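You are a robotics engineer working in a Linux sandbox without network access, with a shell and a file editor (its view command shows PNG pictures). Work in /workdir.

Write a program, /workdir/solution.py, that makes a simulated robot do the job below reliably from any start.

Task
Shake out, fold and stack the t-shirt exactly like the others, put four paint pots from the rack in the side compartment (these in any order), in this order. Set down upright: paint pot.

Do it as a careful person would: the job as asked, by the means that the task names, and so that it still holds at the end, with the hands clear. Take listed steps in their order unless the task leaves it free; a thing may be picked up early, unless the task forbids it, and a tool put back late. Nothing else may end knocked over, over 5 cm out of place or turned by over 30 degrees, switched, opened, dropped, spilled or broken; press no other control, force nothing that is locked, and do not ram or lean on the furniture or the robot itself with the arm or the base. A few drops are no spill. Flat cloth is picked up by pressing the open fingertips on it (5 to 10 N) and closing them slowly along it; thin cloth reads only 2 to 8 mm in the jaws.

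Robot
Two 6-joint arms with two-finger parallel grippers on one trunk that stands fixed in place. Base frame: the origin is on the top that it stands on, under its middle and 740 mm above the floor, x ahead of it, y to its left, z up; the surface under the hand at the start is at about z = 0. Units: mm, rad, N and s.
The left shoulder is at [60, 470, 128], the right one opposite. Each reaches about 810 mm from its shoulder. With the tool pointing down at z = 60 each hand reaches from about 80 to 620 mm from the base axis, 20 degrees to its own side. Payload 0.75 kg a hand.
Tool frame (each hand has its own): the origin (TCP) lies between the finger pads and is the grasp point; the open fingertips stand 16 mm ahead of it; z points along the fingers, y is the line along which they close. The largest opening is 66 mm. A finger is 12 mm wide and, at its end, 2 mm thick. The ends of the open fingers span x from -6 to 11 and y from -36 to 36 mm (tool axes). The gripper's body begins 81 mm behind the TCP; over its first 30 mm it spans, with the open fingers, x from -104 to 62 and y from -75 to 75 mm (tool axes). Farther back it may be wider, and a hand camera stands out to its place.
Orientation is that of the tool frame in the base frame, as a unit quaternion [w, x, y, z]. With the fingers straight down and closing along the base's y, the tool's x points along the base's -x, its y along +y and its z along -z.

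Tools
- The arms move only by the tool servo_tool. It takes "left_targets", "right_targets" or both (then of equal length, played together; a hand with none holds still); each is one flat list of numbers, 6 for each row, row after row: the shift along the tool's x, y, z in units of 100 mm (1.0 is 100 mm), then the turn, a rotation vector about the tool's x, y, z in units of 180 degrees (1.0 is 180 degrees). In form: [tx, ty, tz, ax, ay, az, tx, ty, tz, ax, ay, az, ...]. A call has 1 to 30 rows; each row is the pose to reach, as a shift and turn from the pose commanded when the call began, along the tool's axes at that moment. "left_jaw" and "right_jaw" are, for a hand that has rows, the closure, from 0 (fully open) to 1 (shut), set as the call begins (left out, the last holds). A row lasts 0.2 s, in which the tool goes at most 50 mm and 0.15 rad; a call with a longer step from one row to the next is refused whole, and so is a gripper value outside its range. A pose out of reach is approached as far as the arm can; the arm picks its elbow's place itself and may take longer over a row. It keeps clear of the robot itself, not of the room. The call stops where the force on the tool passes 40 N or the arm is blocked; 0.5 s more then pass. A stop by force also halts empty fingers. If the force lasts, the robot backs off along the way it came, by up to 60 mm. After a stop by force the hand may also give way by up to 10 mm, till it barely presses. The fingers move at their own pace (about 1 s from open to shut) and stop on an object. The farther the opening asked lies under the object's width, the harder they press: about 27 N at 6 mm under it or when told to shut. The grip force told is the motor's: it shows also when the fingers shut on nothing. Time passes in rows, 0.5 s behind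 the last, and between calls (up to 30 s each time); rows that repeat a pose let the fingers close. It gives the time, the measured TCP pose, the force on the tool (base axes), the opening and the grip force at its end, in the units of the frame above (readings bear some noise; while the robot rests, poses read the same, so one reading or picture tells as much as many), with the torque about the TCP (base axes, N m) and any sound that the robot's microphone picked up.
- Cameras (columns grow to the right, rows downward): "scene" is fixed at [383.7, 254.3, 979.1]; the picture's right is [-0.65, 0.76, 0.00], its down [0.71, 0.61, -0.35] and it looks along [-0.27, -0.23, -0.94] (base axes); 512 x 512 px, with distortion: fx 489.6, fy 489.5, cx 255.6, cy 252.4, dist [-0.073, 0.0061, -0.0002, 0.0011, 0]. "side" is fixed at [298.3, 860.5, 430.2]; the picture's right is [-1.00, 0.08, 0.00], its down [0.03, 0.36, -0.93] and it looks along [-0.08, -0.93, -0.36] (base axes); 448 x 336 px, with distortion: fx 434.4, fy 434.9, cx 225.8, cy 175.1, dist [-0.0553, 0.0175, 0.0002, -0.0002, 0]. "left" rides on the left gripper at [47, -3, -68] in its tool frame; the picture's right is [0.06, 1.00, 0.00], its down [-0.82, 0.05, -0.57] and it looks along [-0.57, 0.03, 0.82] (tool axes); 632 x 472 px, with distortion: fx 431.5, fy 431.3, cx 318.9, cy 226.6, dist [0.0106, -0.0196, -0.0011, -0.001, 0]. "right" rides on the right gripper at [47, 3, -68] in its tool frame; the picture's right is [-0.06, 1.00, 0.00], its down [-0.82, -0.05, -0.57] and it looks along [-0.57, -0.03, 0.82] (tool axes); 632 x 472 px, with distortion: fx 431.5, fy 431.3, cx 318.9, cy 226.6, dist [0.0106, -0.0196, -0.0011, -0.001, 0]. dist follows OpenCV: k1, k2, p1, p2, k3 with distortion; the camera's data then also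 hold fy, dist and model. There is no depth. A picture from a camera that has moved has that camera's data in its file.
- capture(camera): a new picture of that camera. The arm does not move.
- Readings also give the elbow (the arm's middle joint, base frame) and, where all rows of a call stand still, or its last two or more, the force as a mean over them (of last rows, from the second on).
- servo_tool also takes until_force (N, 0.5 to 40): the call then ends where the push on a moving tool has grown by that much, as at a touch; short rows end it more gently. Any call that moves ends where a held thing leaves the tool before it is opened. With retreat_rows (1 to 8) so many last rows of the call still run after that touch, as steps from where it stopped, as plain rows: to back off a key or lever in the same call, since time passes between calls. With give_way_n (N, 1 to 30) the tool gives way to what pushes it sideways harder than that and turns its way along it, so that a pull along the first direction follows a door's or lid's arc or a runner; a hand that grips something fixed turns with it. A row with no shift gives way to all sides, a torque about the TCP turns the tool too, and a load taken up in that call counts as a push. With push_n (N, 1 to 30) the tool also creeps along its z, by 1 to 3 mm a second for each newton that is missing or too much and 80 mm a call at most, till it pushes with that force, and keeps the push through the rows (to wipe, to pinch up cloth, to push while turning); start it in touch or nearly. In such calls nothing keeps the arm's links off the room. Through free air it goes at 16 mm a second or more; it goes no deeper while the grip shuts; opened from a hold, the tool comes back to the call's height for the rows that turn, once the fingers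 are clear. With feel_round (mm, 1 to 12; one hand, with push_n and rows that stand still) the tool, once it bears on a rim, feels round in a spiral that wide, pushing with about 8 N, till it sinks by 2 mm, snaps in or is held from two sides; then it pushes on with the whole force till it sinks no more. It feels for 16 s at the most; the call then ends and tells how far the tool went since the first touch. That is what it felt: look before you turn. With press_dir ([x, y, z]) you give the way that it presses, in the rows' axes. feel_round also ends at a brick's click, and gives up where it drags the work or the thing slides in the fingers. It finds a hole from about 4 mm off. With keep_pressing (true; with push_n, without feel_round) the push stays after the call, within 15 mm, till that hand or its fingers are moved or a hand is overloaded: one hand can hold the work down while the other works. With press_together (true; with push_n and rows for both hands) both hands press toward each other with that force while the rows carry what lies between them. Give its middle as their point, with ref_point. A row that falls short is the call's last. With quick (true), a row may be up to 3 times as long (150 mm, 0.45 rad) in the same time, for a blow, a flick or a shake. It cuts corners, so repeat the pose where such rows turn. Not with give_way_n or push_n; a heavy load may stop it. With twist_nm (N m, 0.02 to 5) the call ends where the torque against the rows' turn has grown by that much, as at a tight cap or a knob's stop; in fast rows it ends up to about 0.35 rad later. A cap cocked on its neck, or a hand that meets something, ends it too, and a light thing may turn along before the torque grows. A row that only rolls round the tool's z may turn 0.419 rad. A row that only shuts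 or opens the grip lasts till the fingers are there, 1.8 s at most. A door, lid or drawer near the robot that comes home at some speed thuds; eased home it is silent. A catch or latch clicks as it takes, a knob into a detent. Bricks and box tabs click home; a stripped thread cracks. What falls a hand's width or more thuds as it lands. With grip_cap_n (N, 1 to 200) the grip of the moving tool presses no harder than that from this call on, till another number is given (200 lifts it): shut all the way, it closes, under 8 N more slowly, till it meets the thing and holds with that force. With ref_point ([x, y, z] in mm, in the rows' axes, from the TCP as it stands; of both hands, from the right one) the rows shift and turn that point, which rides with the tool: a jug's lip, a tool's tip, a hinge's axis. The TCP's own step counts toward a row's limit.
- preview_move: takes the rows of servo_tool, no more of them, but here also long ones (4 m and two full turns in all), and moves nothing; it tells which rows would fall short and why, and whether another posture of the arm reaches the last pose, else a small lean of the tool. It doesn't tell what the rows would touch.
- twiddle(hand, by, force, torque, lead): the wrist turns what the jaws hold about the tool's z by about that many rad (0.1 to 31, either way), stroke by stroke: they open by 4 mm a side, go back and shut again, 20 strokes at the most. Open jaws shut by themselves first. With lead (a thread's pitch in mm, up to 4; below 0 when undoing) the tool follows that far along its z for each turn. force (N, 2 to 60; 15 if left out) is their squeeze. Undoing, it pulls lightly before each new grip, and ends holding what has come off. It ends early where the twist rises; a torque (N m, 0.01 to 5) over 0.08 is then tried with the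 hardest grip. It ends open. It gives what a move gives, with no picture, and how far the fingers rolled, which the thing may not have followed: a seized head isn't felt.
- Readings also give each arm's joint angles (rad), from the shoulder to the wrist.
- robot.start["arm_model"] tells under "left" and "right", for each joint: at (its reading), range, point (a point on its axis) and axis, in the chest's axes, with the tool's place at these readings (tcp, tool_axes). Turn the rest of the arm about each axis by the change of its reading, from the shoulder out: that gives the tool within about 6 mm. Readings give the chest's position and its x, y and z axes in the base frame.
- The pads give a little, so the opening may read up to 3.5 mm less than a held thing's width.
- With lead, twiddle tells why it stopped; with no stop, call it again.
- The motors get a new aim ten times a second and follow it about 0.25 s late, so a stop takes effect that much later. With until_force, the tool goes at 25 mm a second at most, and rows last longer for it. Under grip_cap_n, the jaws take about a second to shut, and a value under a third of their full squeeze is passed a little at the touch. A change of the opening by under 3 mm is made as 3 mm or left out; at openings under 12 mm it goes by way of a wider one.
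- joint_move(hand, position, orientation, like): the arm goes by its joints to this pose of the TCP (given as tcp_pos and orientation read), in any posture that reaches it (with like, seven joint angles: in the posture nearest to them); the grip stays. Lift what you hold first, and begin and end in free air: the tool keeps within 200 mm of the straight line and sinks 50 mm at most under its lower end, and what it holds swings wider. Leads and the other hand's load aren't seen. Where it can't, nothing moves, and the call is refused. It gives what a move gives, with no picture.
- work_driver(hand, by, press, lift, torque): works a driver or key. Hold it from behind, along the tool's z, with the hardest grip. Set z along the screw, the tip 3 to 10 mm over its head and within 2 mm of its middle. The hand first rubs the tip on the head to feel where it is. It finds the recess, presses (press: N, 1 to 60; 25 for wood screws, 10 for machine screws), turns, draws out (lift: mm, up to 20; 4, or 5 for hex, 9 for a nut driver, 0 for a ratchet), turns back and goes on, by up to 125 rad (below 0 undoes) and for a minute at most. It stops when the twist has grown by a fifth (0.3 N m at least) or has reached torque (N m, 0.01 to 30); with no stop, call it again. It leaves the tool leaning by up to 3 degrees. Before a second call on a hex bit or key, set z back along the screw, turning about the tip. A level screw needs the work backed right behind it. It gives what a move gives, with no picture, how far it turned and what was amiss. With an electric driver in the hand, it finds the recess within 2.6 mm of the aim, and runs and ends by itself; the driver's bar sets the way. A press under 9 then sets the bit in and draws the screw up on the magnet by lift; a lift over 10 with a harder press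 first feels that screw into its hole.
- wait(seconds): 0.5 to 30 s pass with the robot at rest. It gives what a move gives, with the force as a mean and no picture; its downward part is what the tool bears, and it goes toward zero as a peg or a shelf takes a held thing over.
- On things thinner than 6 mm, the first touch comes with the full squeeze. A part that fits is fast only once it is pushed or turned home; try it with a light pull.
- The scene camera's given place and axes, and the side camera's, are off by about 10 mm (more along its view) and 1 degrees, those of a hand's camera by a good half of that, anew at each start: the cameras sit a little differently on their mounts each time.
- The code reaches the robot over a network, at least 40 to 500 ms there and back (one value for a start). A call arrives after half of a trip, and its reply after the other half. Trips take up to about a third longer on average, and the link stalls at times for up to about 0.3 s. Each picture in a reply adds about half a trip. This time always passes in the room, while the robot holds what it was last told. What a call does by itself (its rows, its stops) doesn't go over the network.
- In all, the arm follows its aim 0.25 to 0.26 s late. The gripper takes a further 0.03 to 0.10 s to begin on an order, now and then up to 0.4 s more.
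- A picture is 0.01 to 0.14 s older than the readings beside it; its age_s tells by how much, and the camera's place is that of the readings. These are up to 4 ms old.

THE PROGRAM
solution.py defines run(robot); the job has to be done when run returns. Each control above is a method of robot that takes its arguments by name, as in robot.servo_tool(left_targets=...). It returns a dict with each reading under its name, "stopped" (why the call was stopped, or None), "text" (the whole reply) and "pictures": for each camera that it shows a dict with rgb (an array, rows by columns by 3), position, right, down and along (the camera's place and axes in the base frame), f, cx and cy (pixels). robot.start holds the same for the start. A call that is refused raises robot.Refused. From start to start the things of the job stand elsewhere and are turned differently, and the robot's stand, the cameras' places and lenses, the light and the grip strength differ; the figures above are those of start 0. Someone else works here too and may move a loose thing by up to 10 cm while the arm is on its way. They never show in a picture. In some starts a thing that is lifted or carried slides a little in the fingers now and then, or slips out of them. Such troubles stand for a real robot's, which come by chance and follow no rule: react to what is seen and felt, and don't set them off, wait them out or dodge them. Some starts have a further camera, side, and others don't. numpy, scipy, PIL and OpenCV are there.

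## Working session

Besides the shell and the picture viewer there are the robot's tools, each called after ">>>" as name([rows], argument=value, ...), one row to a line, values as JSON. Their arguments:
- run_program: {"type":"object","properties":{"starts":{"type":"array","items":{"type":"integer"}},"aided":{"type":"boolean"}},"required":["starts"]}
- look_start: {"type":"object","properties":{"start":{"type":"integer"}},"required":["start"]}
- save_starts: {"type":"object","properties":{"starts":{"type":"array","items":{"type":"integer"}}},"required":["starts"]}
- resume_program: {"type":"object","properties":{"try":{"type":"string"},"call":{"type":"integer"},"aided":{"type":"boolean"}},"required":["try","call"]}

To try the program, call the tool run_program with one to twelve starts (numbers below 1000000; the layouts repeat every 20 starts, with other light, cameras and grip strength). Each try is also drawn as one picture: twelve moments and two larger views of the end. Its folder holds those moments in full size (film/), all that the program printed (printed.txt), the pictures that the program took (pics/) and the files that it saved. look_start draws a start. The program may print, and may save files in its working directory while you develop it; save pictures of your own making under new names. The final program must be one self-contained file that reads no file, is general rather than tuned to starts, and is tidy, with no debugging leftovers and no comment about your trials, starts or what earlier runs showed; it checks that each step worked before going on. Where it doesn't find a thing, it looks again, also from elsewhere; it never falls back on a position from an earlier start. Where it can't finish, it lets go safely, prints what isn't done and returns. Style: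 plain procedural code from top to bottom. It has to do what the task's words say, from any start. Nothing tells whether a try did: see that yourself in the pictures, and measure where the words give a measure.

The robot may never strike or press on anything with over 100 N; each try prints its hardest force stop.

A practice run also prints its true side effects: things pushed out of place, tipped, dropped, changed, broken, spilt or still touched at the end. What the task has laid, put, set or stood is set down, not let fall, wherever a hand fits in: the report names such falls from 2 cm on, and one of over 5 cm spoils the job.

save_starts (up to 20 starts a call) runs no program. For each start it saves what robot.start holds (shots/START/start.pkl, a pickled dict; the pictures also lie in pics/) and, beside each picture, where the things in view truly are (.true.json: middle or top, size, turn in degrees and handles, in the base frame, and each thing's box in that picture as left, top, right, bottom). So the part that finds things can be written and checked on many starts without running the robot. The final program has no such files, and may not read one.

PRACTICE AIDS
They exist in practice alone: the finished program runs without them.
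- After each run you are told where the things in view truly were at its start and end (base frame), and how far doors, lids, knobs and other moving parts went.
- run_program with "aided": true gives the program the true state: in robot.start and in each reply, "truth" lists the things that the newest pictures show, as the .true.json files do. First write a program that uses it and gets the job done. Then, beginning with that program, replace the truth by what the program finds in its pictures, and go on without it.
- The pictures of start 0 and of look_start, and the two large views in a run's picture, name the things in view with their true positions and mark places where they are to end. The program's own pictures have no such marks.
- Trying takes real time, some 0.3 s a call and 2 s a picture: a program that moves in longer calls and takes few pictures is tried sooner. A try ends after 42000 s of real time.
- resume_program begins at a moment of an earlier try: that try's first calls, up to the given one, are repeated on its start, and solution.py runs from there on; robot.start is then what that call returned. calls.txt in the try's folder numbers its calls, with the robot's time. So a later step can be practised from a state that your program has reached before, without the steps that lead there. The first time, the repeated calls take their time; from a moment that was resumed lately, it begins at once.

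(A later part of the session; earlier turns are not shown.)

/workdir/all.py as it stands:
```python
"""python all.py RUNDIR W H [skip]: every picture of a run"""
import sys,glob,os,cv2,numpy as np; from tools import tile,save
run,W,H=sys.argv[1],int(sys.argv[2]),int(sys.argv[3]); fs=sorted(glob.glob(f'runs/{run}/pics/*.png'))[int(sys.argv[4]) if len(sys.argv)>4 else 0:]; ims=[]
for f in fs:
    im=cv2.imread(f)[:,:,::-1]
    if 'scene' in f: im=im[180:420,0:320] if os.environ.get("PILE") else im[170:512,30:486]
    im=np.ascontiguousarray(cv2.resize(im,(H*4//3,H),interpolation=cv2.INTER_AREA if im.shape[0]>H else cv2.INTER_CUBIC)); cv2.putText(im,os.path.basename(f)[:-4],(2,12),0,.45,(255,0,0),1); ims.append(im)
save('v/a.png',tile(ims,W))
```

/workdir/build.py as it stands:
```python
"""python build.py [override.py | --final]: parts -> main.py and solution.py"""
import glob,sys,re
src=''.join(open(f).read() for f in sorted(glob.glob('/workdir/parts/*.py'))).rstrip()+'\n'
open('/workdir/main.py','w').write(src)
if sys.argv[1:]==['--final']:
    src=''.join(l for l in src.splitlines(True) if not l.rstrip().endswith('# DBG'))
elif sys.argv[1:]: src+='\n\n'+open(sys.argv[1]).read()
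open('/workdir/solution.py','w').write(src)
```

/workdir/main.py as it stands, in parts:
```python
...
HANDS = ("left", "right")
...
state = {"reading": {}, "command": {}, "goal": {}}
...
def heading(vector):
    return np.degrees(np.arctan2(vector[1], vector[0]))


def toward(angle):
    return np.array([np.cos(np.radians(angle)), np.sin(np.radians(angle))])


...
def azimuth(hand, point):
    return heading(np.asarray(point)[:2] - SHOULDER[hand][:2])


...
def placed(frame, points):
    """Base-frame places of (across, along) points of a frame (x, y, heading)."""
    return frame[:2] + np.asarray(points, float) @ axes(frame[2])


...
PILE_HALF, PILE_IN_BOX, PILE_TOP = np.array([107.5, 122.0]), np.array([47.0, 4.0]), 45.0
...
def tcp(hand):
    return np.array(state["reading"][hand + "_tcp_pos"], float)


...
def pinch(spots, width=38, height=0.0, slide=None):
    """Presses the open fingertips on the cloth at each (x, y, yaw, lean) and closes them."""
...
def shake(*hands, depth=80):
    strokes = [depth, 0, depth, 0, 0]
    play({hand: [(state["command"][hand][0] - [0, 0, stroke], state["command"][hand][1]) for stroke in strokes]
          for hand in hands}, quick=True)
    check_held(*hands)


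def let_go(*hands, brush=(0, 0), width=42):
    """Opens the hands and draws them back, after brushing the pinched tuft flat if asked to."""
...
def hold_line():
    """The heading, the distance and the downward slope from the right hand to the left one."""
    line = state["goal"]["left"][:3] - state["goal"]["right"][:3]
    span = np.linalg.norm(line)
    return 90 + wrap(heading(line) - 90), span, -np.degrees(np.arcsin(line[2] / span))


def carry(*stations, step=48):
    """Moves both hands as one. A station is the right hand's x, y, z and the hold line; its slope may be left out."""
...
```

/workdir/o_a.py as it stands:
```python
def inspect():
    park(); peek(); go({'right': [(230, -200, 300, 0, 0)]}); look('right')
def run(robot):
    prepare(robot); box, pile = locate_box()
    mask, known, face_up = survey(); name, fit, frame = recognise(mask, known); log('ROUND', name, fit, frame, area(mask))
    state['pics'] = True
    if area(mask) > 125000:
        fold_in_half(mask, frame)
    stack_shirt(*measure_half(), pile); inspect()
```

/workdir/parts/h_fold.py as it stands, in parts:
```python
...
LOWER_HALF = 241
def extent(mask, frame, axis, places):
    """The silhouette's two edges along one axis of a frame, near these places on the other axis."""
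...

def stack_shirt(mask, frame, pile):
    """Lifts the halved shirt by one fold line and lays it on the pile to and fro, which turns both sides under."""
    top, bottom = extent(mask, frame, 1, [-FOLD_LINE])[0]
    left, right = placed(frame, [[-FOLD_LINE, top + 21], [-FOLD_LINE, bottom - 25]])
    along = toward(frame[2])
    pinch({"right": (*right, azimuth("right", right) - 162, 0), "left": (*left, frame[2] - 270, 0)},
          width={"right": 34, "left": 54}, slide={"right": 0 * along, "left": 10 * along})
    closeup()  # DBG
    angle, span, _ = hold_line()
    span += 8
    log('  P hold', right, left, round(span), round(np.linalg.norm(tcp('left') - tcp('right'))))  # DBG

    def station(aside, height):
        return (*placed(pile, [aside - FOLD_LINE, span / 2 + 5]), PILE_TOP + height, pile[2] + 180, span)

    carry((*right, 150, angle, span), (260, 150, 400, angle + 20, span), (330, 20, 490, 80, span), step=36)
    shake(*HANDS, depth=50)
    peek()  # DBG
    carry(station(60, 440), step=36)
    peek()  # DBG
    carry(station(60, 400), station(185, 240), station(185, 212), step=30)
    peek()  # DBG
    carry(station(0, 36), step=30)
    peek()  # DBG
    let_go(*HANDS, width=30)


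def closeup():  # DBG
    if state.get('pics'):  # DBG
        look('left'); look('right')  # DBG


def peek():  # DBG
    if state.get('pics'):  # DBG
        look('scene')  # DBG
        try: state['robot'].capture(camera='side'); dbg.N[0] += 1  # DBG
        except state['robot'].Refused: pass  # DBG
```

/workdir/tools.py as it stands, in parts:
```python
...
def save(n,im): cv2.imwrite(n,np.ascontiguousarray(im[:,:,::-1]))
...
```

View /workdir/v/a.png

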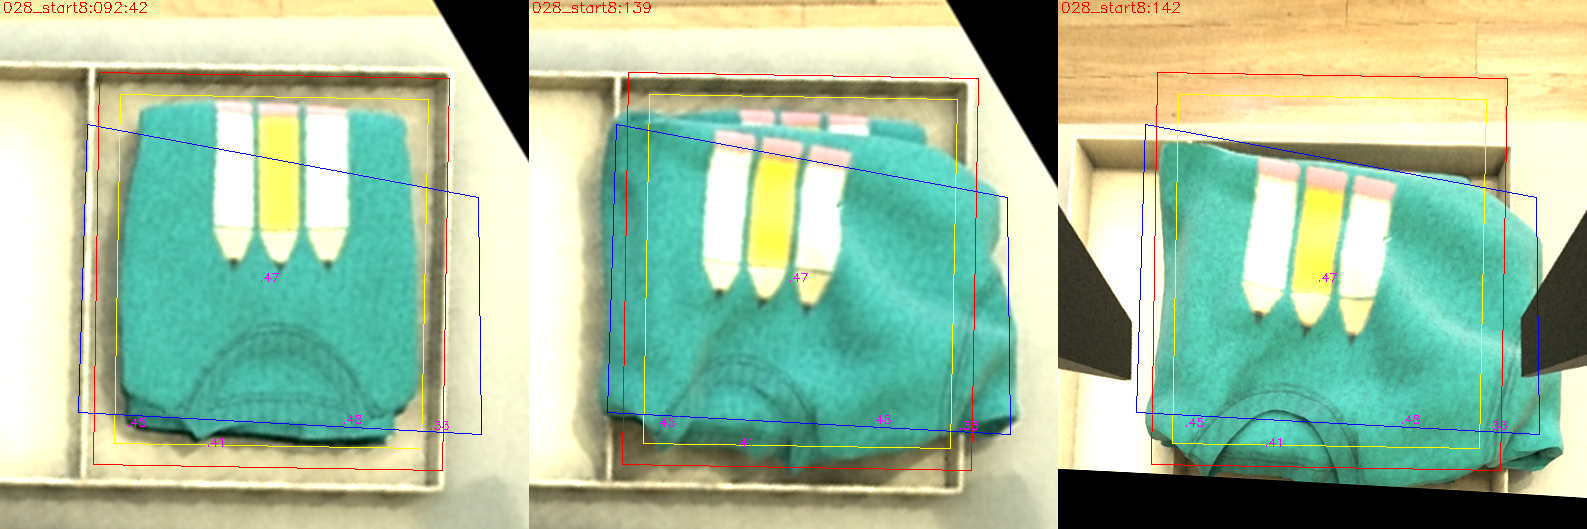

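```bash
cd /workdir
python - <<'E'
p='/workdir/parts/h_fold.py'; s=open(p).read()
a=s.index('def stack_shirt'); b=s.index('def closeup')
s=s[:a]+'''def neck_offset(mask, frame):
    """How far across the frame the collar lies, from the two points at its sides."""
    places = np.arange(-110, 111, 2)
    top = extent(mask, frame, 1, places)[:, 0]

    def prominence(middle):
        return np.interp(middle + np.array([-75, -52, -30, 30, 52, 75]), places, top) @ [1, -2, 1, 1, -2, 1]

    return max(range(-30, 31), key=prominence)


def stack_shirt(mask, frame, pile):
    """Lifts the halved shirt by one fold line and lays it on the pile to and fro, which turns both sides under."""
    shoulder = neck_offset(mask, frame) - 101
    top, bottom = extent(mask, frame, 1, [shoulder])[0, 0], extent(mask, frame, 1, [-86])[0, 1]
    left, right = placed(frame, [[shoulder, top + 18], [-86, bottom - 19]])
    along = toward(frame[2])
    pinch({"right": (*right, azimuth("right", right) - 162, 0), "left": (*left, frame[2] - 270, 0)},
          width={"right": 28, "left": 46}, slide={"right": 0 * along, "left": 8 * along})
    angle, span, _ = hold_line()
    span += 8
    log('  P hold', shoulder, right, left, round(span), round(np.linalg.norm(tcp('left') - tcp('right'))))  # DBG

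    def station(aside, height):
        return (*placed(pile, [aside - PILE_HALF[0], span / 2 + 15]), PILE_TOP + height, pile[2] + 180, span)

    carry((*right, 150, angle, span), (260, 150, 400, angle + 20, span), (330, 40, 450, 80, span), step=36)
    shake(*HANDS, depth=50)
    carry(station(-90, 400), step=36)
    peek()  # DBG
    carry(station(40, 295), station(152, 262), step=30)
    peek()  # DBG
    carry(station(184, 205), step=30)
    peek()  # DBG
    carry(station(125, 178), station(66, 128), station(30, 66), station(24, 28), step=30)
    peek()  # DBG
    let_go(*HANDS, width=30)


'''+s[b:]
open(p,'w').write(s)
E
sed -i 's/(230, -200, 300, 0, 0)/(200, -200, 330, 0, -6)/' o_a.py; python build.py o_a.py; python dry.py 028_start8 113 0 | tail -20
```

```text
robot time 46.00000000000001
BOX [ 368.8 -152.2   -1.1] pile [ 375.9 -203.3   -3.6] wall 18.75
   fits {'flat': 0.54, 'by the sleeves': 0.64, 'by sleeve +1': 0.72, 'by sleeve -1': 0.75}
ROUND None 0.75 [429.7 236.4 165.3] 88248.0
  half [201.4 297.7 172.7] True [-176.6  177.4 -186.8  201.2 -199.3  230.9 -177.6  180.6] [-228.1   -0.4 -228.2   -0.2 -242.2    1.  -240.     0.9 -248.2    0.6 -225.8   -1.  -215.7    0.7]
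   changed 0.0
  P hold -112 [208.7 210.1] [395.6 159.8] 193 185
```

>>> resume_program(try="028_start8", call=89, aided=true)

```text
start 8: the program ran to its end; ended at 222 s after 34 calls; force stops 0; side effects: none; picture: runs/029_start8/film.png
truly, at the start (base frame, mm): teal t-shirt middle [314.0, 337.0, 30.0], its own corners (two of the hem, then the upper outer ends) [[234.0, 328.0, 2.0], [314.0, 307.0, 5.0], [334.0, 253.0, 1.0], [230.0, 400.0, 1.0]], the middle of its top edge [414.0, 350.0, 9.0], 17% lying open; paint pot middle [137.0, -183.0, 30.0], turned 83.0 degrees; side compartment top [370.0, -28.0, 4.0], turned 89.0 degrees; paint pot middle [144.0, -124.0, 30.0], turned 83.0 degrees; paint pot middle [151.0, -64.0, 30.0], turned 83.0 degrees; paint pot middle [158.0, -4.0, 30.0], turned 83.0 degrees; folded t-shirt middle [370.0, -200.0, 35.0], turned 89.0 degrees; gift box middle [367.0, -154.0, 15.0], turned 89.0 degrees; folded t-shirt middle [364.0, -201.0, 14.0], turned 88.0 degrees; rack middle [147.0, -94.0, 5.0], turned 83.0 degrees
truly, at the end (base frame, mm): teal t-shirt middle [377.0, -189.0, 61.0], its own corners (two of the hem, then the upper outer ends) [[312.0, -205.0, 63.0], [293.0, -138.0, 51.0], [357.0, -214.0, 55.0], [311.0, -191.0, 46.0]], the middle of its top edge [265.0, -147.0, 47.0], 28% lying open; paint pot middle [137.0, -183.0, 30.0], turned 83.0 degrees; side compartment top [370.0, -28.0, 4.0], turned 89.0 degrees; paint pot middle [144.0, -124.0, 30.0], turned 83.0 degrees; paint pot middle [151.0, -64.0, 30.0], turned 83.0 degrees; paint pot middle [158.0, -4.0, 30.0], turned 83.0 degrees; folded t-shirt middle [370.0, -200.0, 35.0], turned 89.0 degrees; rack middle [147.0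, -94.0, 5.0], turned 83.0 degrees; folded t-shirt middle [364.0, -201.0, 14.0], turned 88.0 degrees; gift box middle [367.0, -154.0, 15.0], turned 89.0 degrees
```

```bash
cd /workdir && cut -c1-200 runs/029_start8/log.txt | tail -28; ls runs/029_start8/pics | grep png | tr '\n' ' '; python all.py 029_start8 4 330 7; cp v/a.png v/b.png; cat > stack2.py <<'E'
from PIL import Image
a=Image.open('/workdir/v/b.png'); b=Image.open('/workdir/v/a.png')
im=Image.new('RGB',(max(a.width,b.width),a.height+b.height)); im.paste(a,(0,0)); im.paste(b,(0,a.height)); im.save('/workdir/v/a.png')
E
cat > last.sh <<'E'
R=$1; S=$(ls runs/$R/pics | grep scene.png | tail -1 | cut -d_ -f1); H=$(ls runs/$R/pics | grep right.png | tail -1 | cut -d_ -f1)
python fin.py $R:$S:65 $R:$H:65
E
sh last.sh 029_start8; python stack2.py
```

```text
#7 cap left TRUE [[437, 446, 2], [404, 91, 6], [331, 134, 9], [403, 474, 4]] [437, 254, 2] 0.49 25.0
  half [201.3 297.7 172.6] True [-176.4  177.4 -186.8  201.2 -199.2  231.2 -177.5  180.7] [-228.2   -0.5 -228.3   -0.3 -242.3    0.9 -239.1    0.8 -248.3    0.6 -227.7   -0.  -215.6    0.7]
#8[4s] servo t=184.4  | l [394 162  54] e=[-1  4 13] F=[ 1 -1  3] w=46.0 | r [207 195  52] e=[ 0 -4 11] F=[-2 -8  2] w=27.9
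#9 cap scene TRUE [[437, 446, 2], [404, 91, 6], [331, 134, 9], [403, 474, 4]] [437, 254, 2] 0.49 25.0
   changed 0.0
#10[6s] servo t=185.9  | l [397 158  19] e=[ 0  4 15] F=[3 0 8] w=46.2 | r [208 199  15] e=[ 0 -4 12] F=[0 0 5] w=27.9
   press ('right', [0.4, -0.5, -3.9], 2.6) ('left', [1.2, 0.3, -0.4], 5.3)
#11[10s] servo t=186.8  | l [396 158  18] e=[ 0  4 14] F=[ 2 -1  9] w=46.2 | r [208 199  15] e=[ 0 -4 19] F=[ -5 -21   8] w=27.9
   press ('right', [0.5, -0.2, -3.9], 5.5) ('left', [1.1, 0.3, -0.5], 6.1)
#12[28s] servo t=188.4  | l [387 155  18] e=[-1 -1 14] F=[ 0  0 12] w=5.5 | r [210 201  15] e=[ 3 -2 19] F=[ -4 -16   5] w=4.4
#13[19s] servo t=189.2  | l [387 155  18] e=[-1 -1 14] F=[ 0 -1 12] w=4.8 | r [210 201  15] e=[ 3 -2 19] F=[ -3 -16   5] w=4.4
  P hold -111 [208.6 210.1] [395.7 160.7] 195 183
#14[84s] servo t=194.8  | l [370 228 445] e=[ 6 -4 -5] F=[ 1  0 -3] w=4.0 | r [334  52 444] e=[ 4 12 -6] F=[ 5 10  6] w=3.5
#15[26s] servo t=196.6  | l [365 232 452] e=[1 0 2] F=[ -7   7 -15] w=4.0 | r [333  47 451] e=[3 7 1] F=[ -7 -13 -12] w=3.5
#16[48s] servo t=200.2  | l [302   3 454] e=[6 3 9] F=[2 0 5] w=3.7 | r [488   4 454] e=[-4  7  9] F=[-9 -7 -6] w=3.3
#17 cap scene TRUE [[339, 25, 208], [295, -6, 399], [354, -1, 400], [343, -68, 127]] [271, -31, 400] 0.12 473.0
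#19[34s] servo t=203.7  | l [ 295 -242  307] e=[3 0 0] F=[-4 15 -2] w=3.7 | r [ 488 -243  312] e=[1 3 5] F=[0 0 2] w=3.1
#20 cap scene TRUE [[320, -197, 82], [300, -241, 260], [357, -233, 151], [311, -190, 48]] [264, -257, 278] 0.11 341.0
#22[19s] servo t=205.5  | l [ 295 -276  248] e=[ 3 -2 -2] F=[-6 23 -1] w=3.7 | r [ 488 -273  246] e=[ 1  5 -4] F=[16  9  6] w=3.1
#23 cap scene TRUE [[312, -213, 78], [303, -276, 205], [352, -279, 92], [312, -190, 48]] [265, -285, 228] 0.15 286.0
#25[42s] servo t=209.0  | l [ 294 -110   86] e=[ 0  4 13] F=[ 1 -2  3] w=3.7 | r [ 488 -117   81] e=[-1  0  8] F=[1 1 3] w=3.1
#26 cap scene TRUE [[312, -205, 63], [292, -137, 51], [358, -214, 55], [311, -191, 46]] [265, -147, 47] 0.28 98.0
#28[30s] servo t=211.3  | l [ 292 -108   82] e=[-2  6  9] F=[-3  9  0] w=29.7 | r [ 489 -117   80] e=[-1  0  7] F=[2 3 0] w=29.9
#29[20s] servo t=212.9  | l [ 292 -106  209] e=[ 2 -2 -7] F=[  7 -14   3] w=29.7 | r [ 492 -114  215] e=[ 2  3 -3] F=[16 14  6] w=29.9
#30[5s] servo t=219.0  | l [399 658 343] e=[-1 -2  3] F=[ -9  -6 -10] w=65.8 | r [ 282 -429  279] e=[ 2  1 -1] F=[5 2 3] w=66.0
#31 cap scene TRUE [[312, -205, 63], [293, -138, 51], [357, -214, 55], [311, -191, 46]] [265, -147, 47] 0.28 94.0
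#33[2s] servo t=221.4  | l [400 658 344] e=[ 0 -2  4] F=[ -8  -6 -10] w=65.8 | r [ 204 -202  329] e=[ 4 -2 -1] F=[-1 -6 -7] w=66.0
#34 cap right TRUE [[312, -205, 63], [293, -138, 51], [357, -214, 55], [311, -191, 46]] [265, -147, 47] 0.28 94.0
117_scene.png 118_scene.png 119_left.png 120_scene.png 121_left.png 123_scene.png 132_scene.png 133_side.png 135_scene.png 136_side.png 138_scene.png 139_side.png 141_scene.png 142_side.png 146_scene.png 147_side.png 149_right.png 
```

View /workdir/v/a.png

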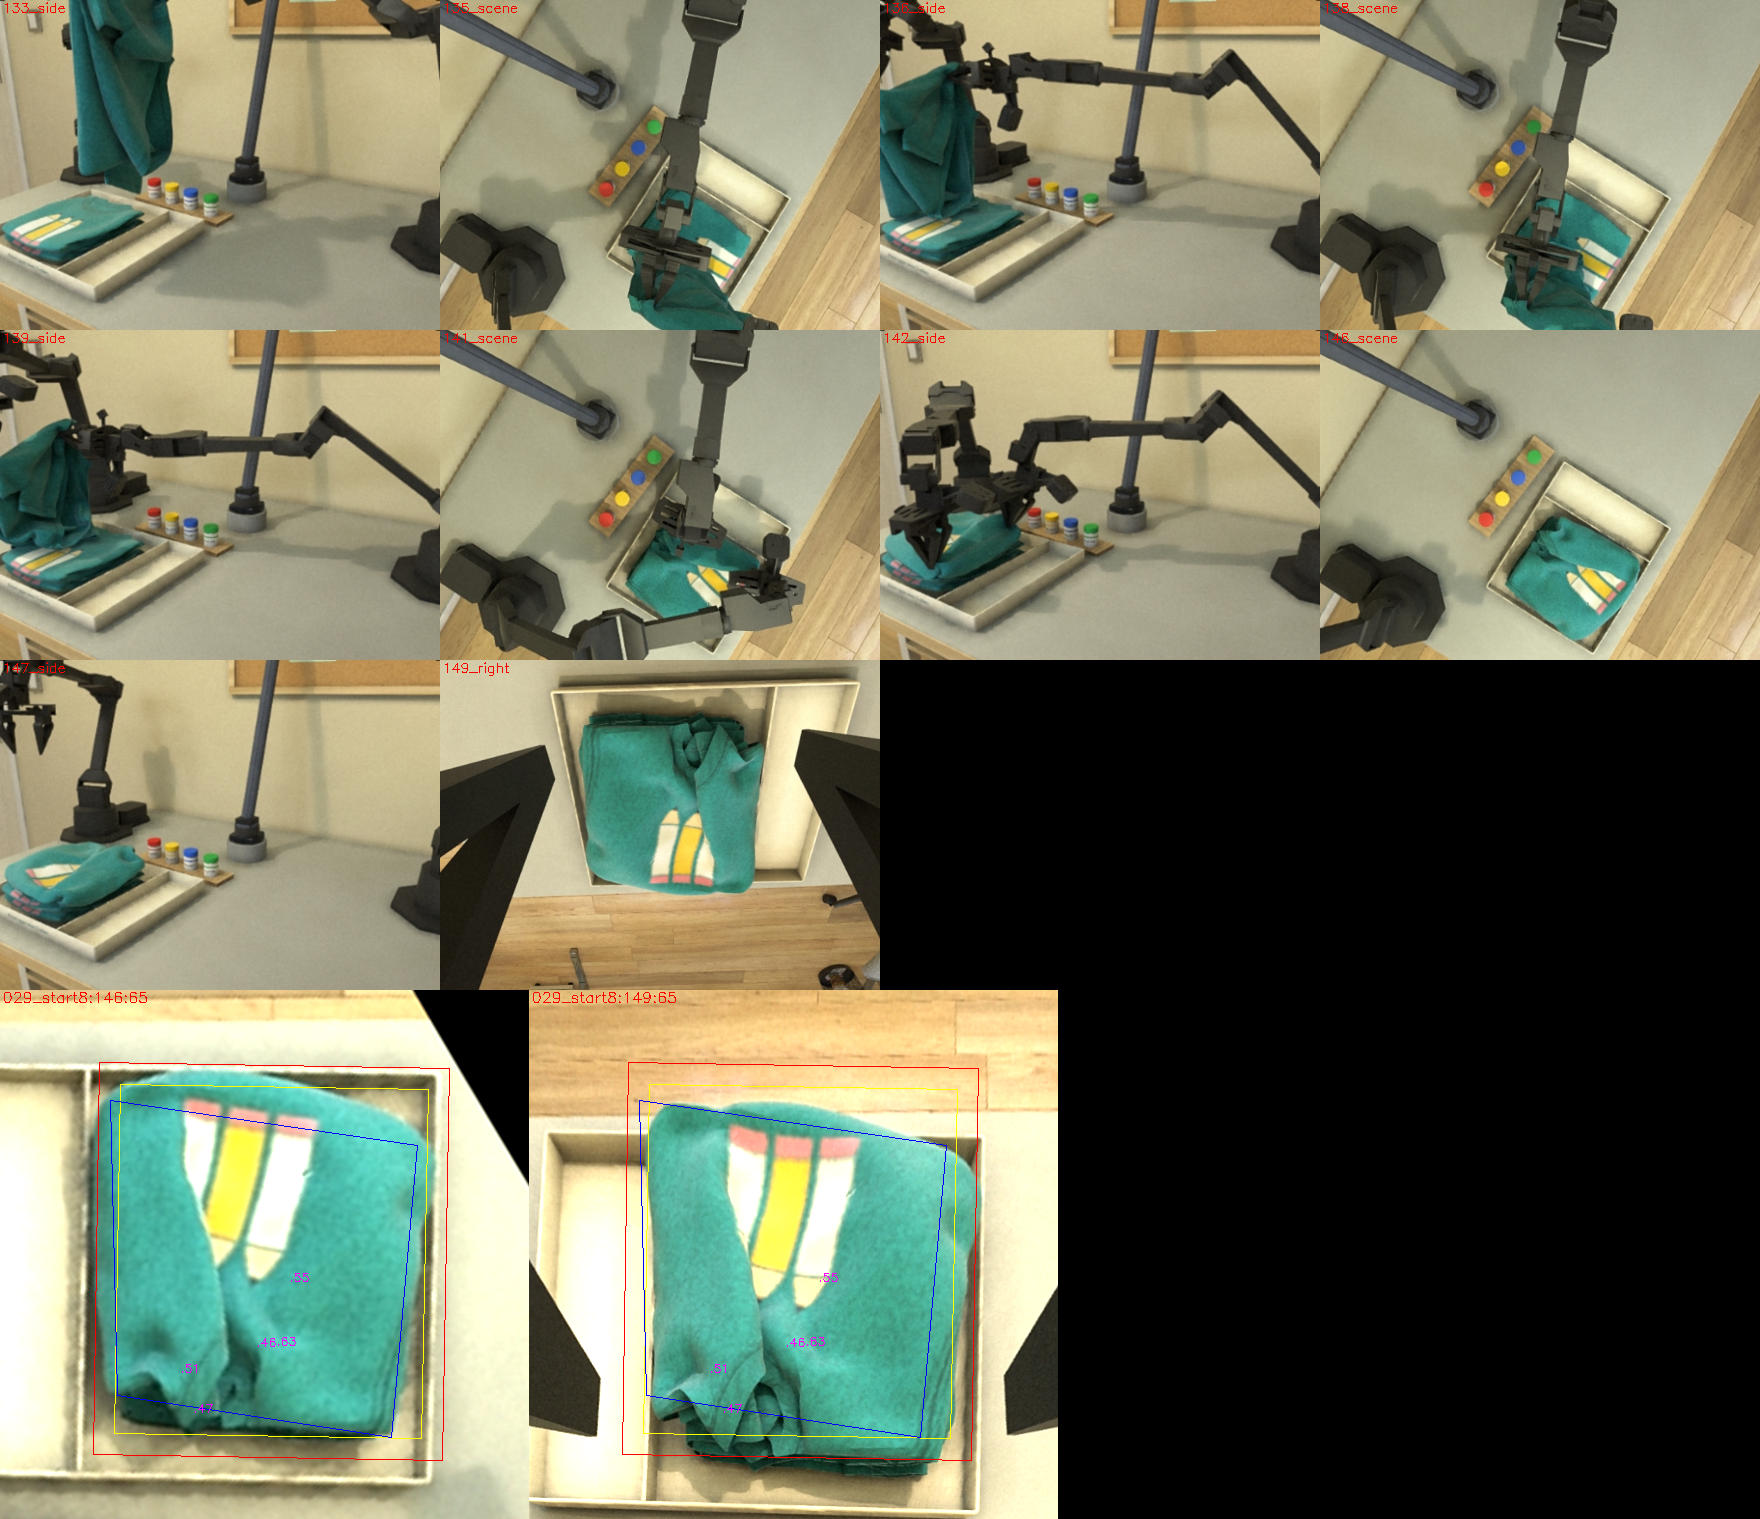

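```bash
cd /workdir && python - <<'E'
p='/workdir/parts/h_fold.py'; s=open(p).read()
a=s.index('    def station(aside, height)'); b=s.index('def closeup')
s=s[:a]+'''    def station(left, right):
        """Each hand's distance in from the pile's near edge and its height over the pile."""
        aside, rise = np.subtract(right, left)
        length = np.sqrt(span ** 2 - aside ** 2 - rise ** 2)
        return (*placed(pile, [right[0] - PILE_HALF[0], length / 2 + 13]), PILE_TOP + right[1],
                pile[2] + 180 - heading([length, aside]), span, np.degrees(np.arcsin(rise / span)))

    carry((*right, 150, angle, span), (260, 150, 400, angle + 20, span), (330, 40, 450, 80, span), step=36)
    shake(*HANDS, depth=50)
    carry(station((-95, 400), (-95, 400)), step=36)
    peek()  # DBG
    carry(station((-42, 327), (8, 355)), step=30)
    peek()  # DBG
    carry(station((148, 160), (213, 205)), step=30)
    peek()  # DBG
    carry(station((70, 112), (90, 135)), station((20, 50), (22, 55)), station((24, 28), (24, 28)), step=30)
    peek()  # DBG
    let_go(*HANDS, width=30)


'''+s[b:]
open(p,'w').write(s)
E
python build.py o_a.py; python dry.py 028_start8 113 0 | tail -5
```

```text
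ROUND None 0.75 [429.7 236.4 165.3] 88248.0
  half [201.4 297.7 172.7] True [-176.6  177.4 -186.8  201.2 -199.3  230.9 -177.6  180.6] [-228.1   -0.4 -228.2   -0.2 -242.2    1.  -240.     0.9 -248.2    0.6 -225.8   -1.  -215.7    0.7]
   changed 0.0
  P hold -112 [208.7 210.1] [395.6 159.8] 193 185
```

>>> resume_program(try="028_start8", call=89, aided=true)

```text
start 8: the program ran to its end; ended at 222 s after 35 calls; force stops 0; side effects: none; picture: runs/030_start8/film.png
truly, at the start (base frame, mm): teal t-shirt middle [314.0, 337.0, 30.0], its own corners (two of the hem, then the upper outer ends) [[234.0, 328.0, 2.0], [314.0, 307.0, 5.0], [334.0, 253.0, 1.0], [230.0, 400.0, 1.0]], the middle of its top edge [414.0, 350.0, 9.0], 17% lying open; paint pot middle [137.0, -183.0, 30.0], turned 83.0 degrees; side compartment top [370.0, -28.0, 4.0], turned 89.0 degrees; paint pot middle [144.0, -124.0, 30.0], turned 83.0 degrees; paint pot middle [151.0, -64.0, 30.0], turned 83.0 degrees; paint pot middle [158.0, -4.0, 30.0], turned 83.0 degrees; folded t-shirt middle [370.0, -200.0, 35.0], turned 89.0 degrees; gift box middle [367.0, -154.0, 15.0], turned 89.0 degrees; folded t-shirt middle [364.0, -201.0, 14.0], turned 88.0 degrees; rack middle [147.0, -94.0, 5.0], turned 83.0 degrees
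truly, at the end (base frame, mm): teal t-shirt middle [384.0, -187.0, 65.0], its own corners (two of the hem, then the upper outer ends) [[323.0, -140.0, 49.0], [301.0, -155.0, 56.0], [379.0, -212.0, 67.0], [338.0, -124.0, 51.0]], the middle of its top edge [256.0, -183.0, 47.0], 23% lying open; paint pot middle [137.0, -183.0, 30.0], turned 83.0 degrees; side compartment top [370.0, -28.0, 4.0], turned 89.0 degrees; paint pot middle [144.0, -124.0, 30.0], turned 83.0 degrees; paint pot middle [151.0, -64.0, 30.0], turned 83.0 degrees; paint pot middle [158.0, -4.0, 30.0], turned 83.0 degrees; folded t-shirt middle [370.0, -200.0, 35.0], turned 89.0 degrees; rack middle [147.0, -94.0, 5.0], turned 83.0 degrees; folded t-shirt middle [364.0, -201.0, 14.0], turned 88.0 degrees; gift box middle [367.0, -154.0, 15.0], turned 89.0 degrees
```

```bash
cd /workdir && cut -c1-200 runs/030_start8/log.txt | tail -22; python all.py 030_start8 4 330 6; cp v/a.png v/b.png; sh last.sh 030_start8; python stack2.py
```

```text
   press ('right', [1.9, 2.3, -3.1], 3.4) ('left', [1.3, 0.5, -0.6], 6.6)
#12[11s] servo t=187.5  | l [396 157  18] e=[ 0  4 15] F=[2 0 9] w=46.2 | r [209 203  16] e=[ 3  1 29] F=[ -3 -15  10] w=27.7
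   press ('right', [2.3, 4.2, -2.9], 6.6) ('left', [1.3, 0.6, -0.6], 6.3)
#13[32s] servo t=188.6  | l [388 153  18] e=[-1 -1 15] F=[ 3 -3 11] w=4.8 | r [206 204  14] e=[ 0  2 27] F=[-1 -2  8] w=3.3
#14[15s] servo t=189.5  | l [388 153  18] e=[-1 -1 15] F=[ 3 -3 11] w=4.8 | r [208 205  14] e=[ 2  2 27] F=[ -3 -14   9] w=2.4
  P hold -113 [208.7 210.1] [394.7 158.9] 197 187
#15[58s] servo t=194.8  | l [373 232 447] e=[ 9 -2 -3] F=[ 9 -6 10] w=4.2 | r [334  51 444] e=[ 4 11 -6] F=[1 6 0] w=2.0
#16[17s] servo t=196.5  | l [369 234 448] e=[ 4  0 -2] F=[ -9   6 -15] w=4.2 | r [330  43 455] e=[0 3 5] F=[ -6 -13 -13] w=2.0
#17[43s] servo t=200.3  | l [299   7 452] e=[7 2 8] F=[1 0 0] w=4.0 | r [484   8 457] e=[-4  7 12] F=[-4  0  3] w=2.0
#18 cap scene TRUE [[317, 30, 214], [296, -9, 395], [348, 0, 389], [347, -63, 130]] [265, -20, 402] 0.11 471.0
#20[30s] servo t=202.4  | l [302 -46 382] e=[ 7  3 10] F=[0 2 1] w=4.0 | r [482 -92 397] e=[ 0 10 -3] F=[4 5 2] w=2.0
#21 cap scene TRUE [[330, -19, 141], [303, -57, 323], [376, -29, 228], [336, -115, 54]] [265, -62, 327] 0.11 400.0
#23[40s] servo t=205.5  | l [ 300 -237  204] e=[ 5  2 -1] F=[-7 22 -4] w=4.0 | r [ 475 -305  247] e=[ 1  2 -3] F=[14  5  5] w=2.0
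#24 cap scene TRUE [[323, -139, 60], [308, -246, 149], [384, -217, 73], [339, -125, 53]] [260, -257, 164] 0.19 240.0
#26[65s] servo t=208.8  | l [ 293 -109   85] e=[ 3  5 12] F=[-1  4  1] w=4.0 | r [ 482 -121   82] e=[-5 -2  9] F=[-5 -3  0] w=2.0
#27 cap scene TRUE [[322, -139, 50], [299, -151, 60], [379, -211, 67], [337, -124, 49]] [261, -179, 51] 0.22 98.0
#29[43s] servo t=211.5  | l [ 292 -108   83] e=[ 2  6 10] F=[0 0 2] w=29.9 | r [ 481 -121   81] e=[-6 -3  8] F=[-4 -2 -1] w=29.9
#30[26s] servo t=213.0  | l [ 289 -103  209] e=[ 3  2 -7] F=[ 0 -1 -3] w=29.9 | r [ 488 -116  211] e=[ 2  2 -7] F=[16 14  6] w=29.9
#31[9s] servo t=219.2  | l [401 658 341] e=[ 1 -2  1] F=[-11  -5 -10] w=66.0 | r [ 282 -428  280] e=[2 2 0] F=[6 2 5] w=66.0
#32 cap scene TRUE [[323, -140, 49], [301, -155, 56], [379, -212, 67], [338, -124, 51]] [256, -183, 47] 0.23 96.0
#34[2s] servo t=221.6  | l [402 658 341] e=[ 2 -2  1] F=[-7 -5 -7] w=66.0 | r [ 200 -202  332] e=[ 0 -2  2] F=[-4 -5 -6] w=66.0
#35 cap right TRUE [[323, -140, 49], [301, -155, 56], [379, -212, 67], [338, -124, 51]] [256, -183, 47] 0.23 96.0
```

View /workdir/v/a.png

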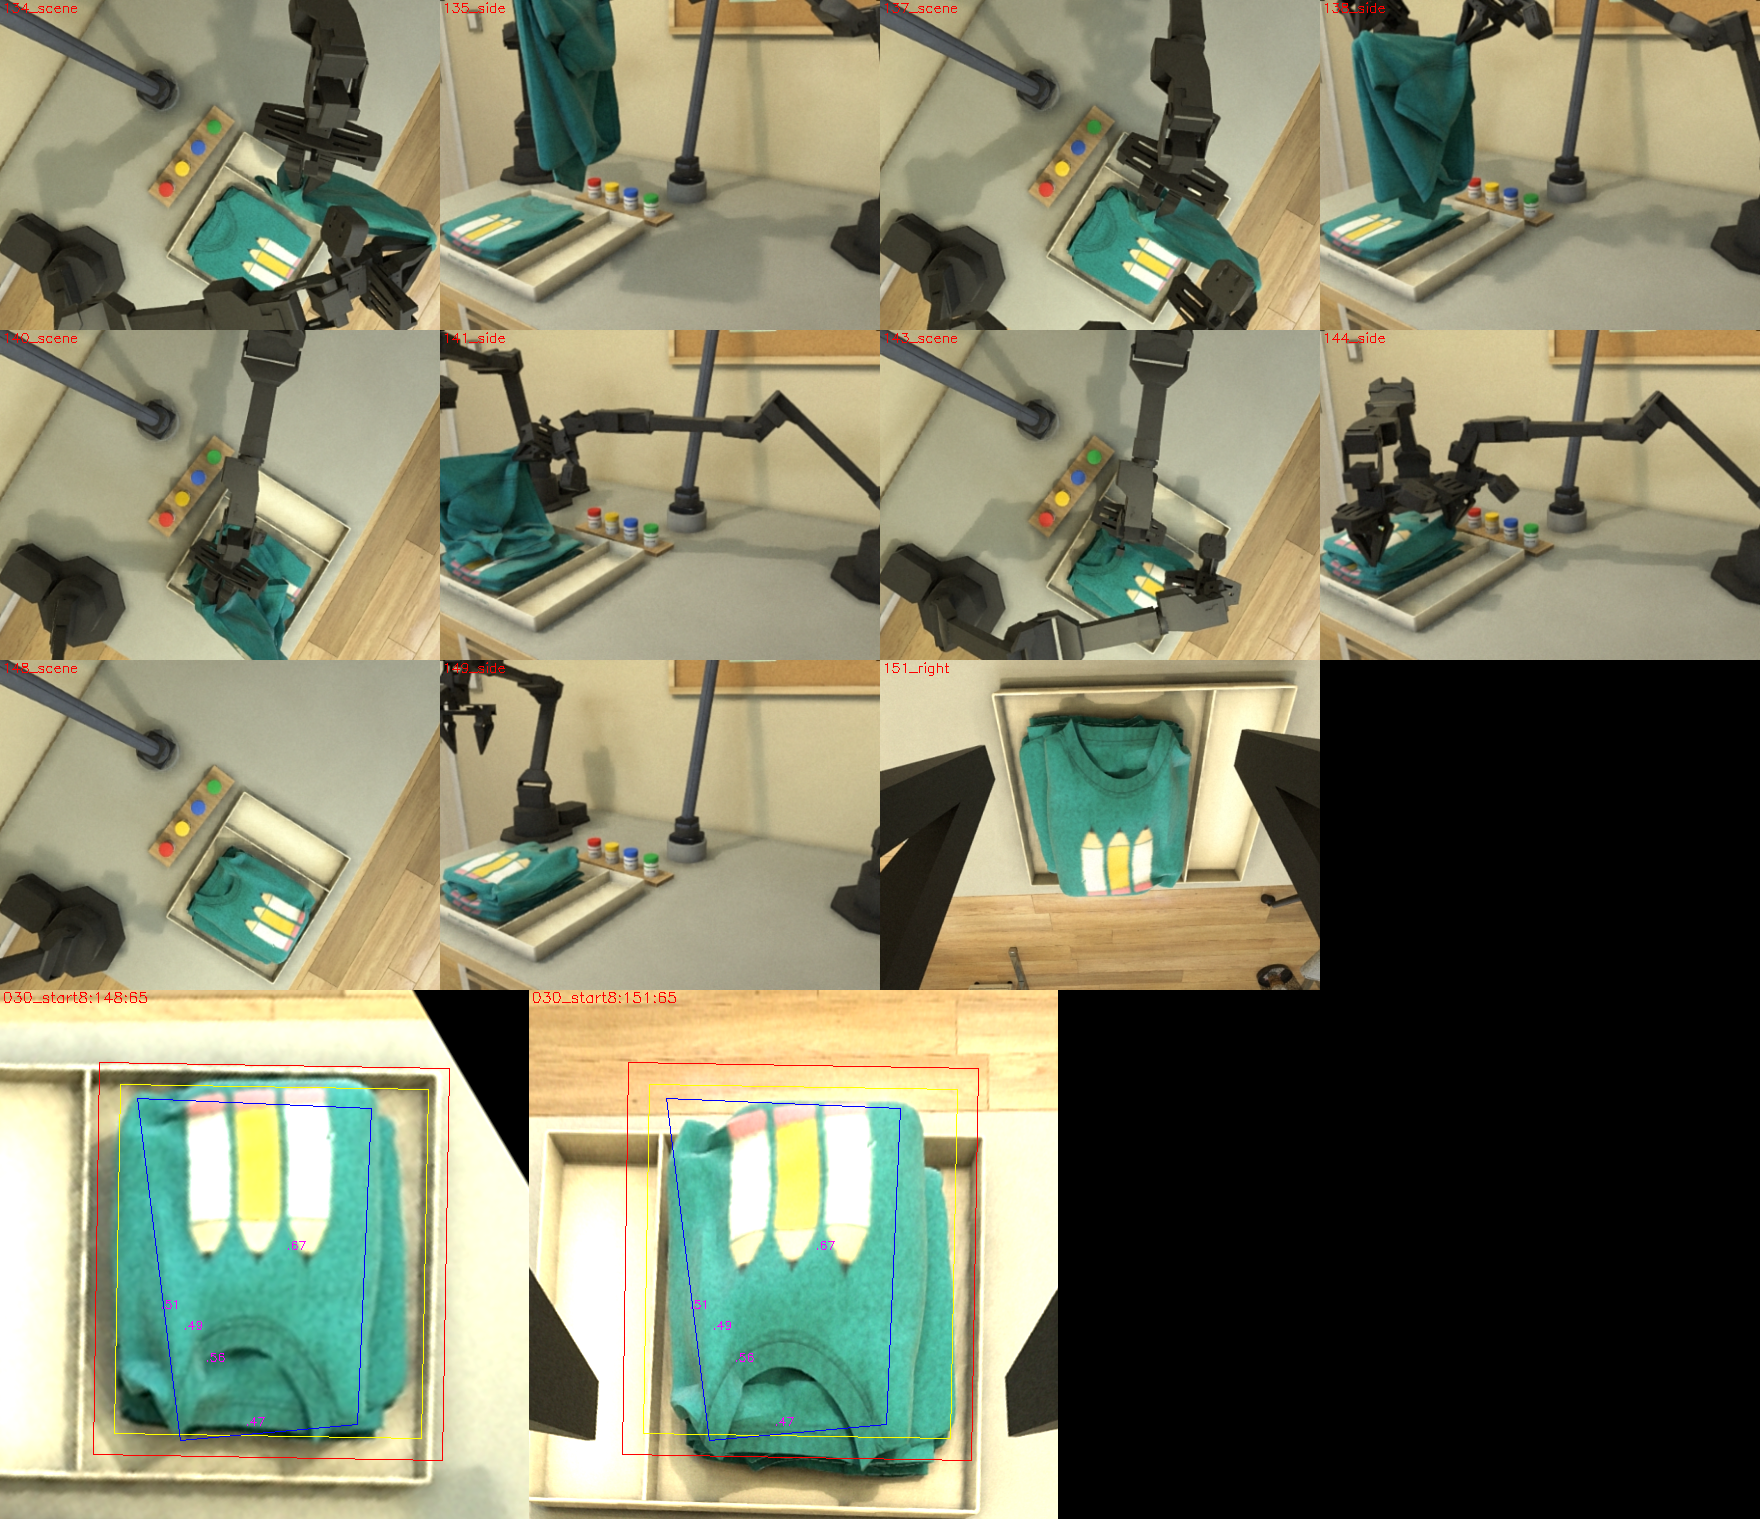

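```bash
cd /workdir
python - <<'E'
p='/workdir/parts/h_fold.py'; s=open(p).read()
s=s.replace("station((-42, 327), (8, 355))","station((-8, 327), (52, 355))").replace("station((148, 160), (213, 205))","station((176, 164), (243, 208))").replace("station((70, 112), (90, 135)), station((20, 50), (22, 55)), station((24, 28), (24, 28))","station((85, 112), (108, 135)), station((22, 50), (24, 55)), station((24, 28), (24, 28))").replace("length / 2 + 13","length / 2 + 11")
open(p,'w').write(s)
E
python build.py o_a.py; python dry.py 028_start8 113 0 | tail -3
```

```text
   changed 0.0
  P hold -112 [208.7 210.1] [395.6 159.8] 193 185
```

>>> resume_program(try="028_start8", call=89, aided=true)

```text
start 8: the program ran to its end; ended at 227 s after 35 calls; force stops 0; side effects: none; picture: runs/031_start8/film.png
truly, at the start (base frame, mm): teal t-shirt middle [314.0, 337.0, 30.0], its own corners (two of the hem, then the upper outer ends) [[234.0, 328.0, 2.0], [314.0, 307.0, 5.0], [334.0, 253.0, 1.0], [230.0, 400.0, 1.0]], the middle of its top edge [414.0, 350.0, 9.0], 17% lying open; paint pot middle [137.0, -183.0, 30.0], turned 83.0 degrees; side compartment top [370.0, -28.0, 4.0], turned 89.0 degrees; paint pot middle [144.0, -124.0, 30.0], turned 83.0 degrees; paint pot middle [151.0, -64.0, 30.0], turned 83.0 degrees; paint pot middle [158.0, -4.0, 30.0], turned 83.0 degrees; folded t-shirt middle [370.0, -200.0, 35.0], turned 89.0 degrees; gift box middle [367.0, -154.0, 15.0], turned 89.0 degrees; folded t-shirt middle [364.0, -201.0, 14.0], turned 88.0 degrees; rack middle [147.0, -94.0, 5.0], turned 83.0 degrees
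truly, at the end (base frame, mm): teal t-shirt middle [379.0, -199.0, 63.0], its own corners (two of the hem, then the upper outer ends) [[323.0, -175.0, 56.0], [298.0, -142.0, 51.0], [361.0, -208.0, 75.0], [339.0, -166.0, 47.0]], the middle of its top edge [251.0, -179.0, 46.0], 26% lying open; paint pot middle [137.0, -183.0, 30.0], turned 83.0 degrees; side compartment top [370.0, -28.0, 4.0], turned 89.0 degrees; paint pot middle [144.0, -124.0, 30.0], turned 83.0 degrees; paint pot middle [151.0, -64.0, 30.0], turned 83.0 degrees; paint pot middle [158.0, -4.0, 30.0], turned 83.0 degrees; folded t-shirt middle [370.0, -200.0, 35.0], turned 89.0 degrees; rack middle [147.0, -94.0, 5.0], turned 83.0 degrees; folded t-shirt middle [364.0, -201.0, 14.0], turned 88.0 degrees; gift box middle [367.0, -154.0, 15.0], turned 89.0 degrees
```

```bash
cd /workdir && cut -c1-200 runs/031_start8/log.txt | tail -18; python all.py 031_start8 3 350 14; cp v/a.png v/b.png; sh last.sh 031_start8; python stack2.py
```

```text
#14[14s] servo t=190.4  | l [387 153  19] e=[-1 -1 15] F=[ 0 -1 10] w=4.4 | r [208 204  15] e=[ 2  1 28] F=[ -2 -10   9] w=3.1
  P hold -113 [208.7 210.1] [394.7 158.9] 196 186
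#15[69s] servo t=195.8  | l [372 232 447] e=[ 8 -1 -3] F=[ 5 -2  4] w=4.0 | r [334  52 443] e=[ 4 12 -7] F=[ 0  0 -5] w=2.2
#16[17s] servo t=197.5  | l [368 233 447] e=[ 4  0 -3] F=[ -8   7 -15] w=4.0 | r [331  44 456] e=[1 4 6] F=[ -8 -13 -13] w=2.2
#17[45s] servo t=201.3  | l [296   5 447] e=[6 0 2] F=[ -6  12 -13] w=3.7 | r [483   7 454] e=[-3  7  9] F=[-5 -3  0] w=2.2
#18 cap scene TRUE [[332, 26, 198], [293, -3, 393], [344, 0, 393], [361, -56, 117]] [268, -20, 386] 0.11 465.0
#20[27s] servo t=203.9  | l [300 -82 383] e=[ 5  0 11] F=[ 2 -2  5] w=3.7 | r [ 481 -140  398] e=[ 4  6 -2] F=[3 3 0] w=2.2
#21 cap scene TRUE [[340, -76, 130], [300, -81, 330], [345, -101, 325], [335, -151, 51]] [268, -95, 323] 0.11 401.0
#23[35s] servo t=206.9  | l [ 298 -266  206] e=[ 4  0 -3] F=[-8 23 -2] w=3.5 | r [ 472 -336  251] e=[ 1  1 -2] F=[12  4  4] w=2.2
#24 cap scene TRUE [[332, -205, 71], [309, -261, 156], [363, -298, 99], [340, -166, 51]] [260, -302, 170] 0.17 242.0
#26[77s] servo t=210.3  | l [ 287 -109   84] e=[ 0  5 11] F=[-3  9  0] w=3.5 | r [ 483 -122   84] e=[-1 -4 11] F=[0 1 2] w=2.2
#27 cap scene TRUE [[322, -174, 55], [296, -136, 54], [361, -206, 75], [339, -166, 47]] [252, -178, 47] 0.26 97.0
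#29[78s] servo t=216.5  | l [ 287 -109   80] e=[-1  6  7] F=[0 0 0] w=30.6 | r [ 481 -123   79] e=[-3 -4  6] F=[-11  -8  -1] w=30.1
#30[17s] servo t=218.2  | l [ 286 -103  210] e=[ 2  1 -7] F=[ 0  3 -5] w=30.6 | r [ 487 -118  210] e=[ 3  0 -8] F=[16 12  6] w=30.4
#31[5s] servo t=224.3  | l [400 658 340] e=[ 0 -2  0] F=[-11  -6 -10] w=66.0 | r [ 282 -428  280] e=[2 2 0] F=[5 1 4] w=66.0
#32 cap scene TRUE [[323, -175, 56], [298, -142, 51], [361, -208, 75], [339, -166, 47]] [251, -179, 46] 0.26 95.0
#34[2s] servo t=226.8  | l [401 658 341] e=[ 1 -2  1] F=[-6 -4 -6] w=66.0 | r [ 200 -201  332] e=[ 0 -1  2] F=[-2 -7 -6] w=66.0
#35 cap right TRUE [[323, -175, 56], [298, -142, 51], [361, -208, 75], [339, -166, 47]] [251, -179, 46] 0.26 95.0
```

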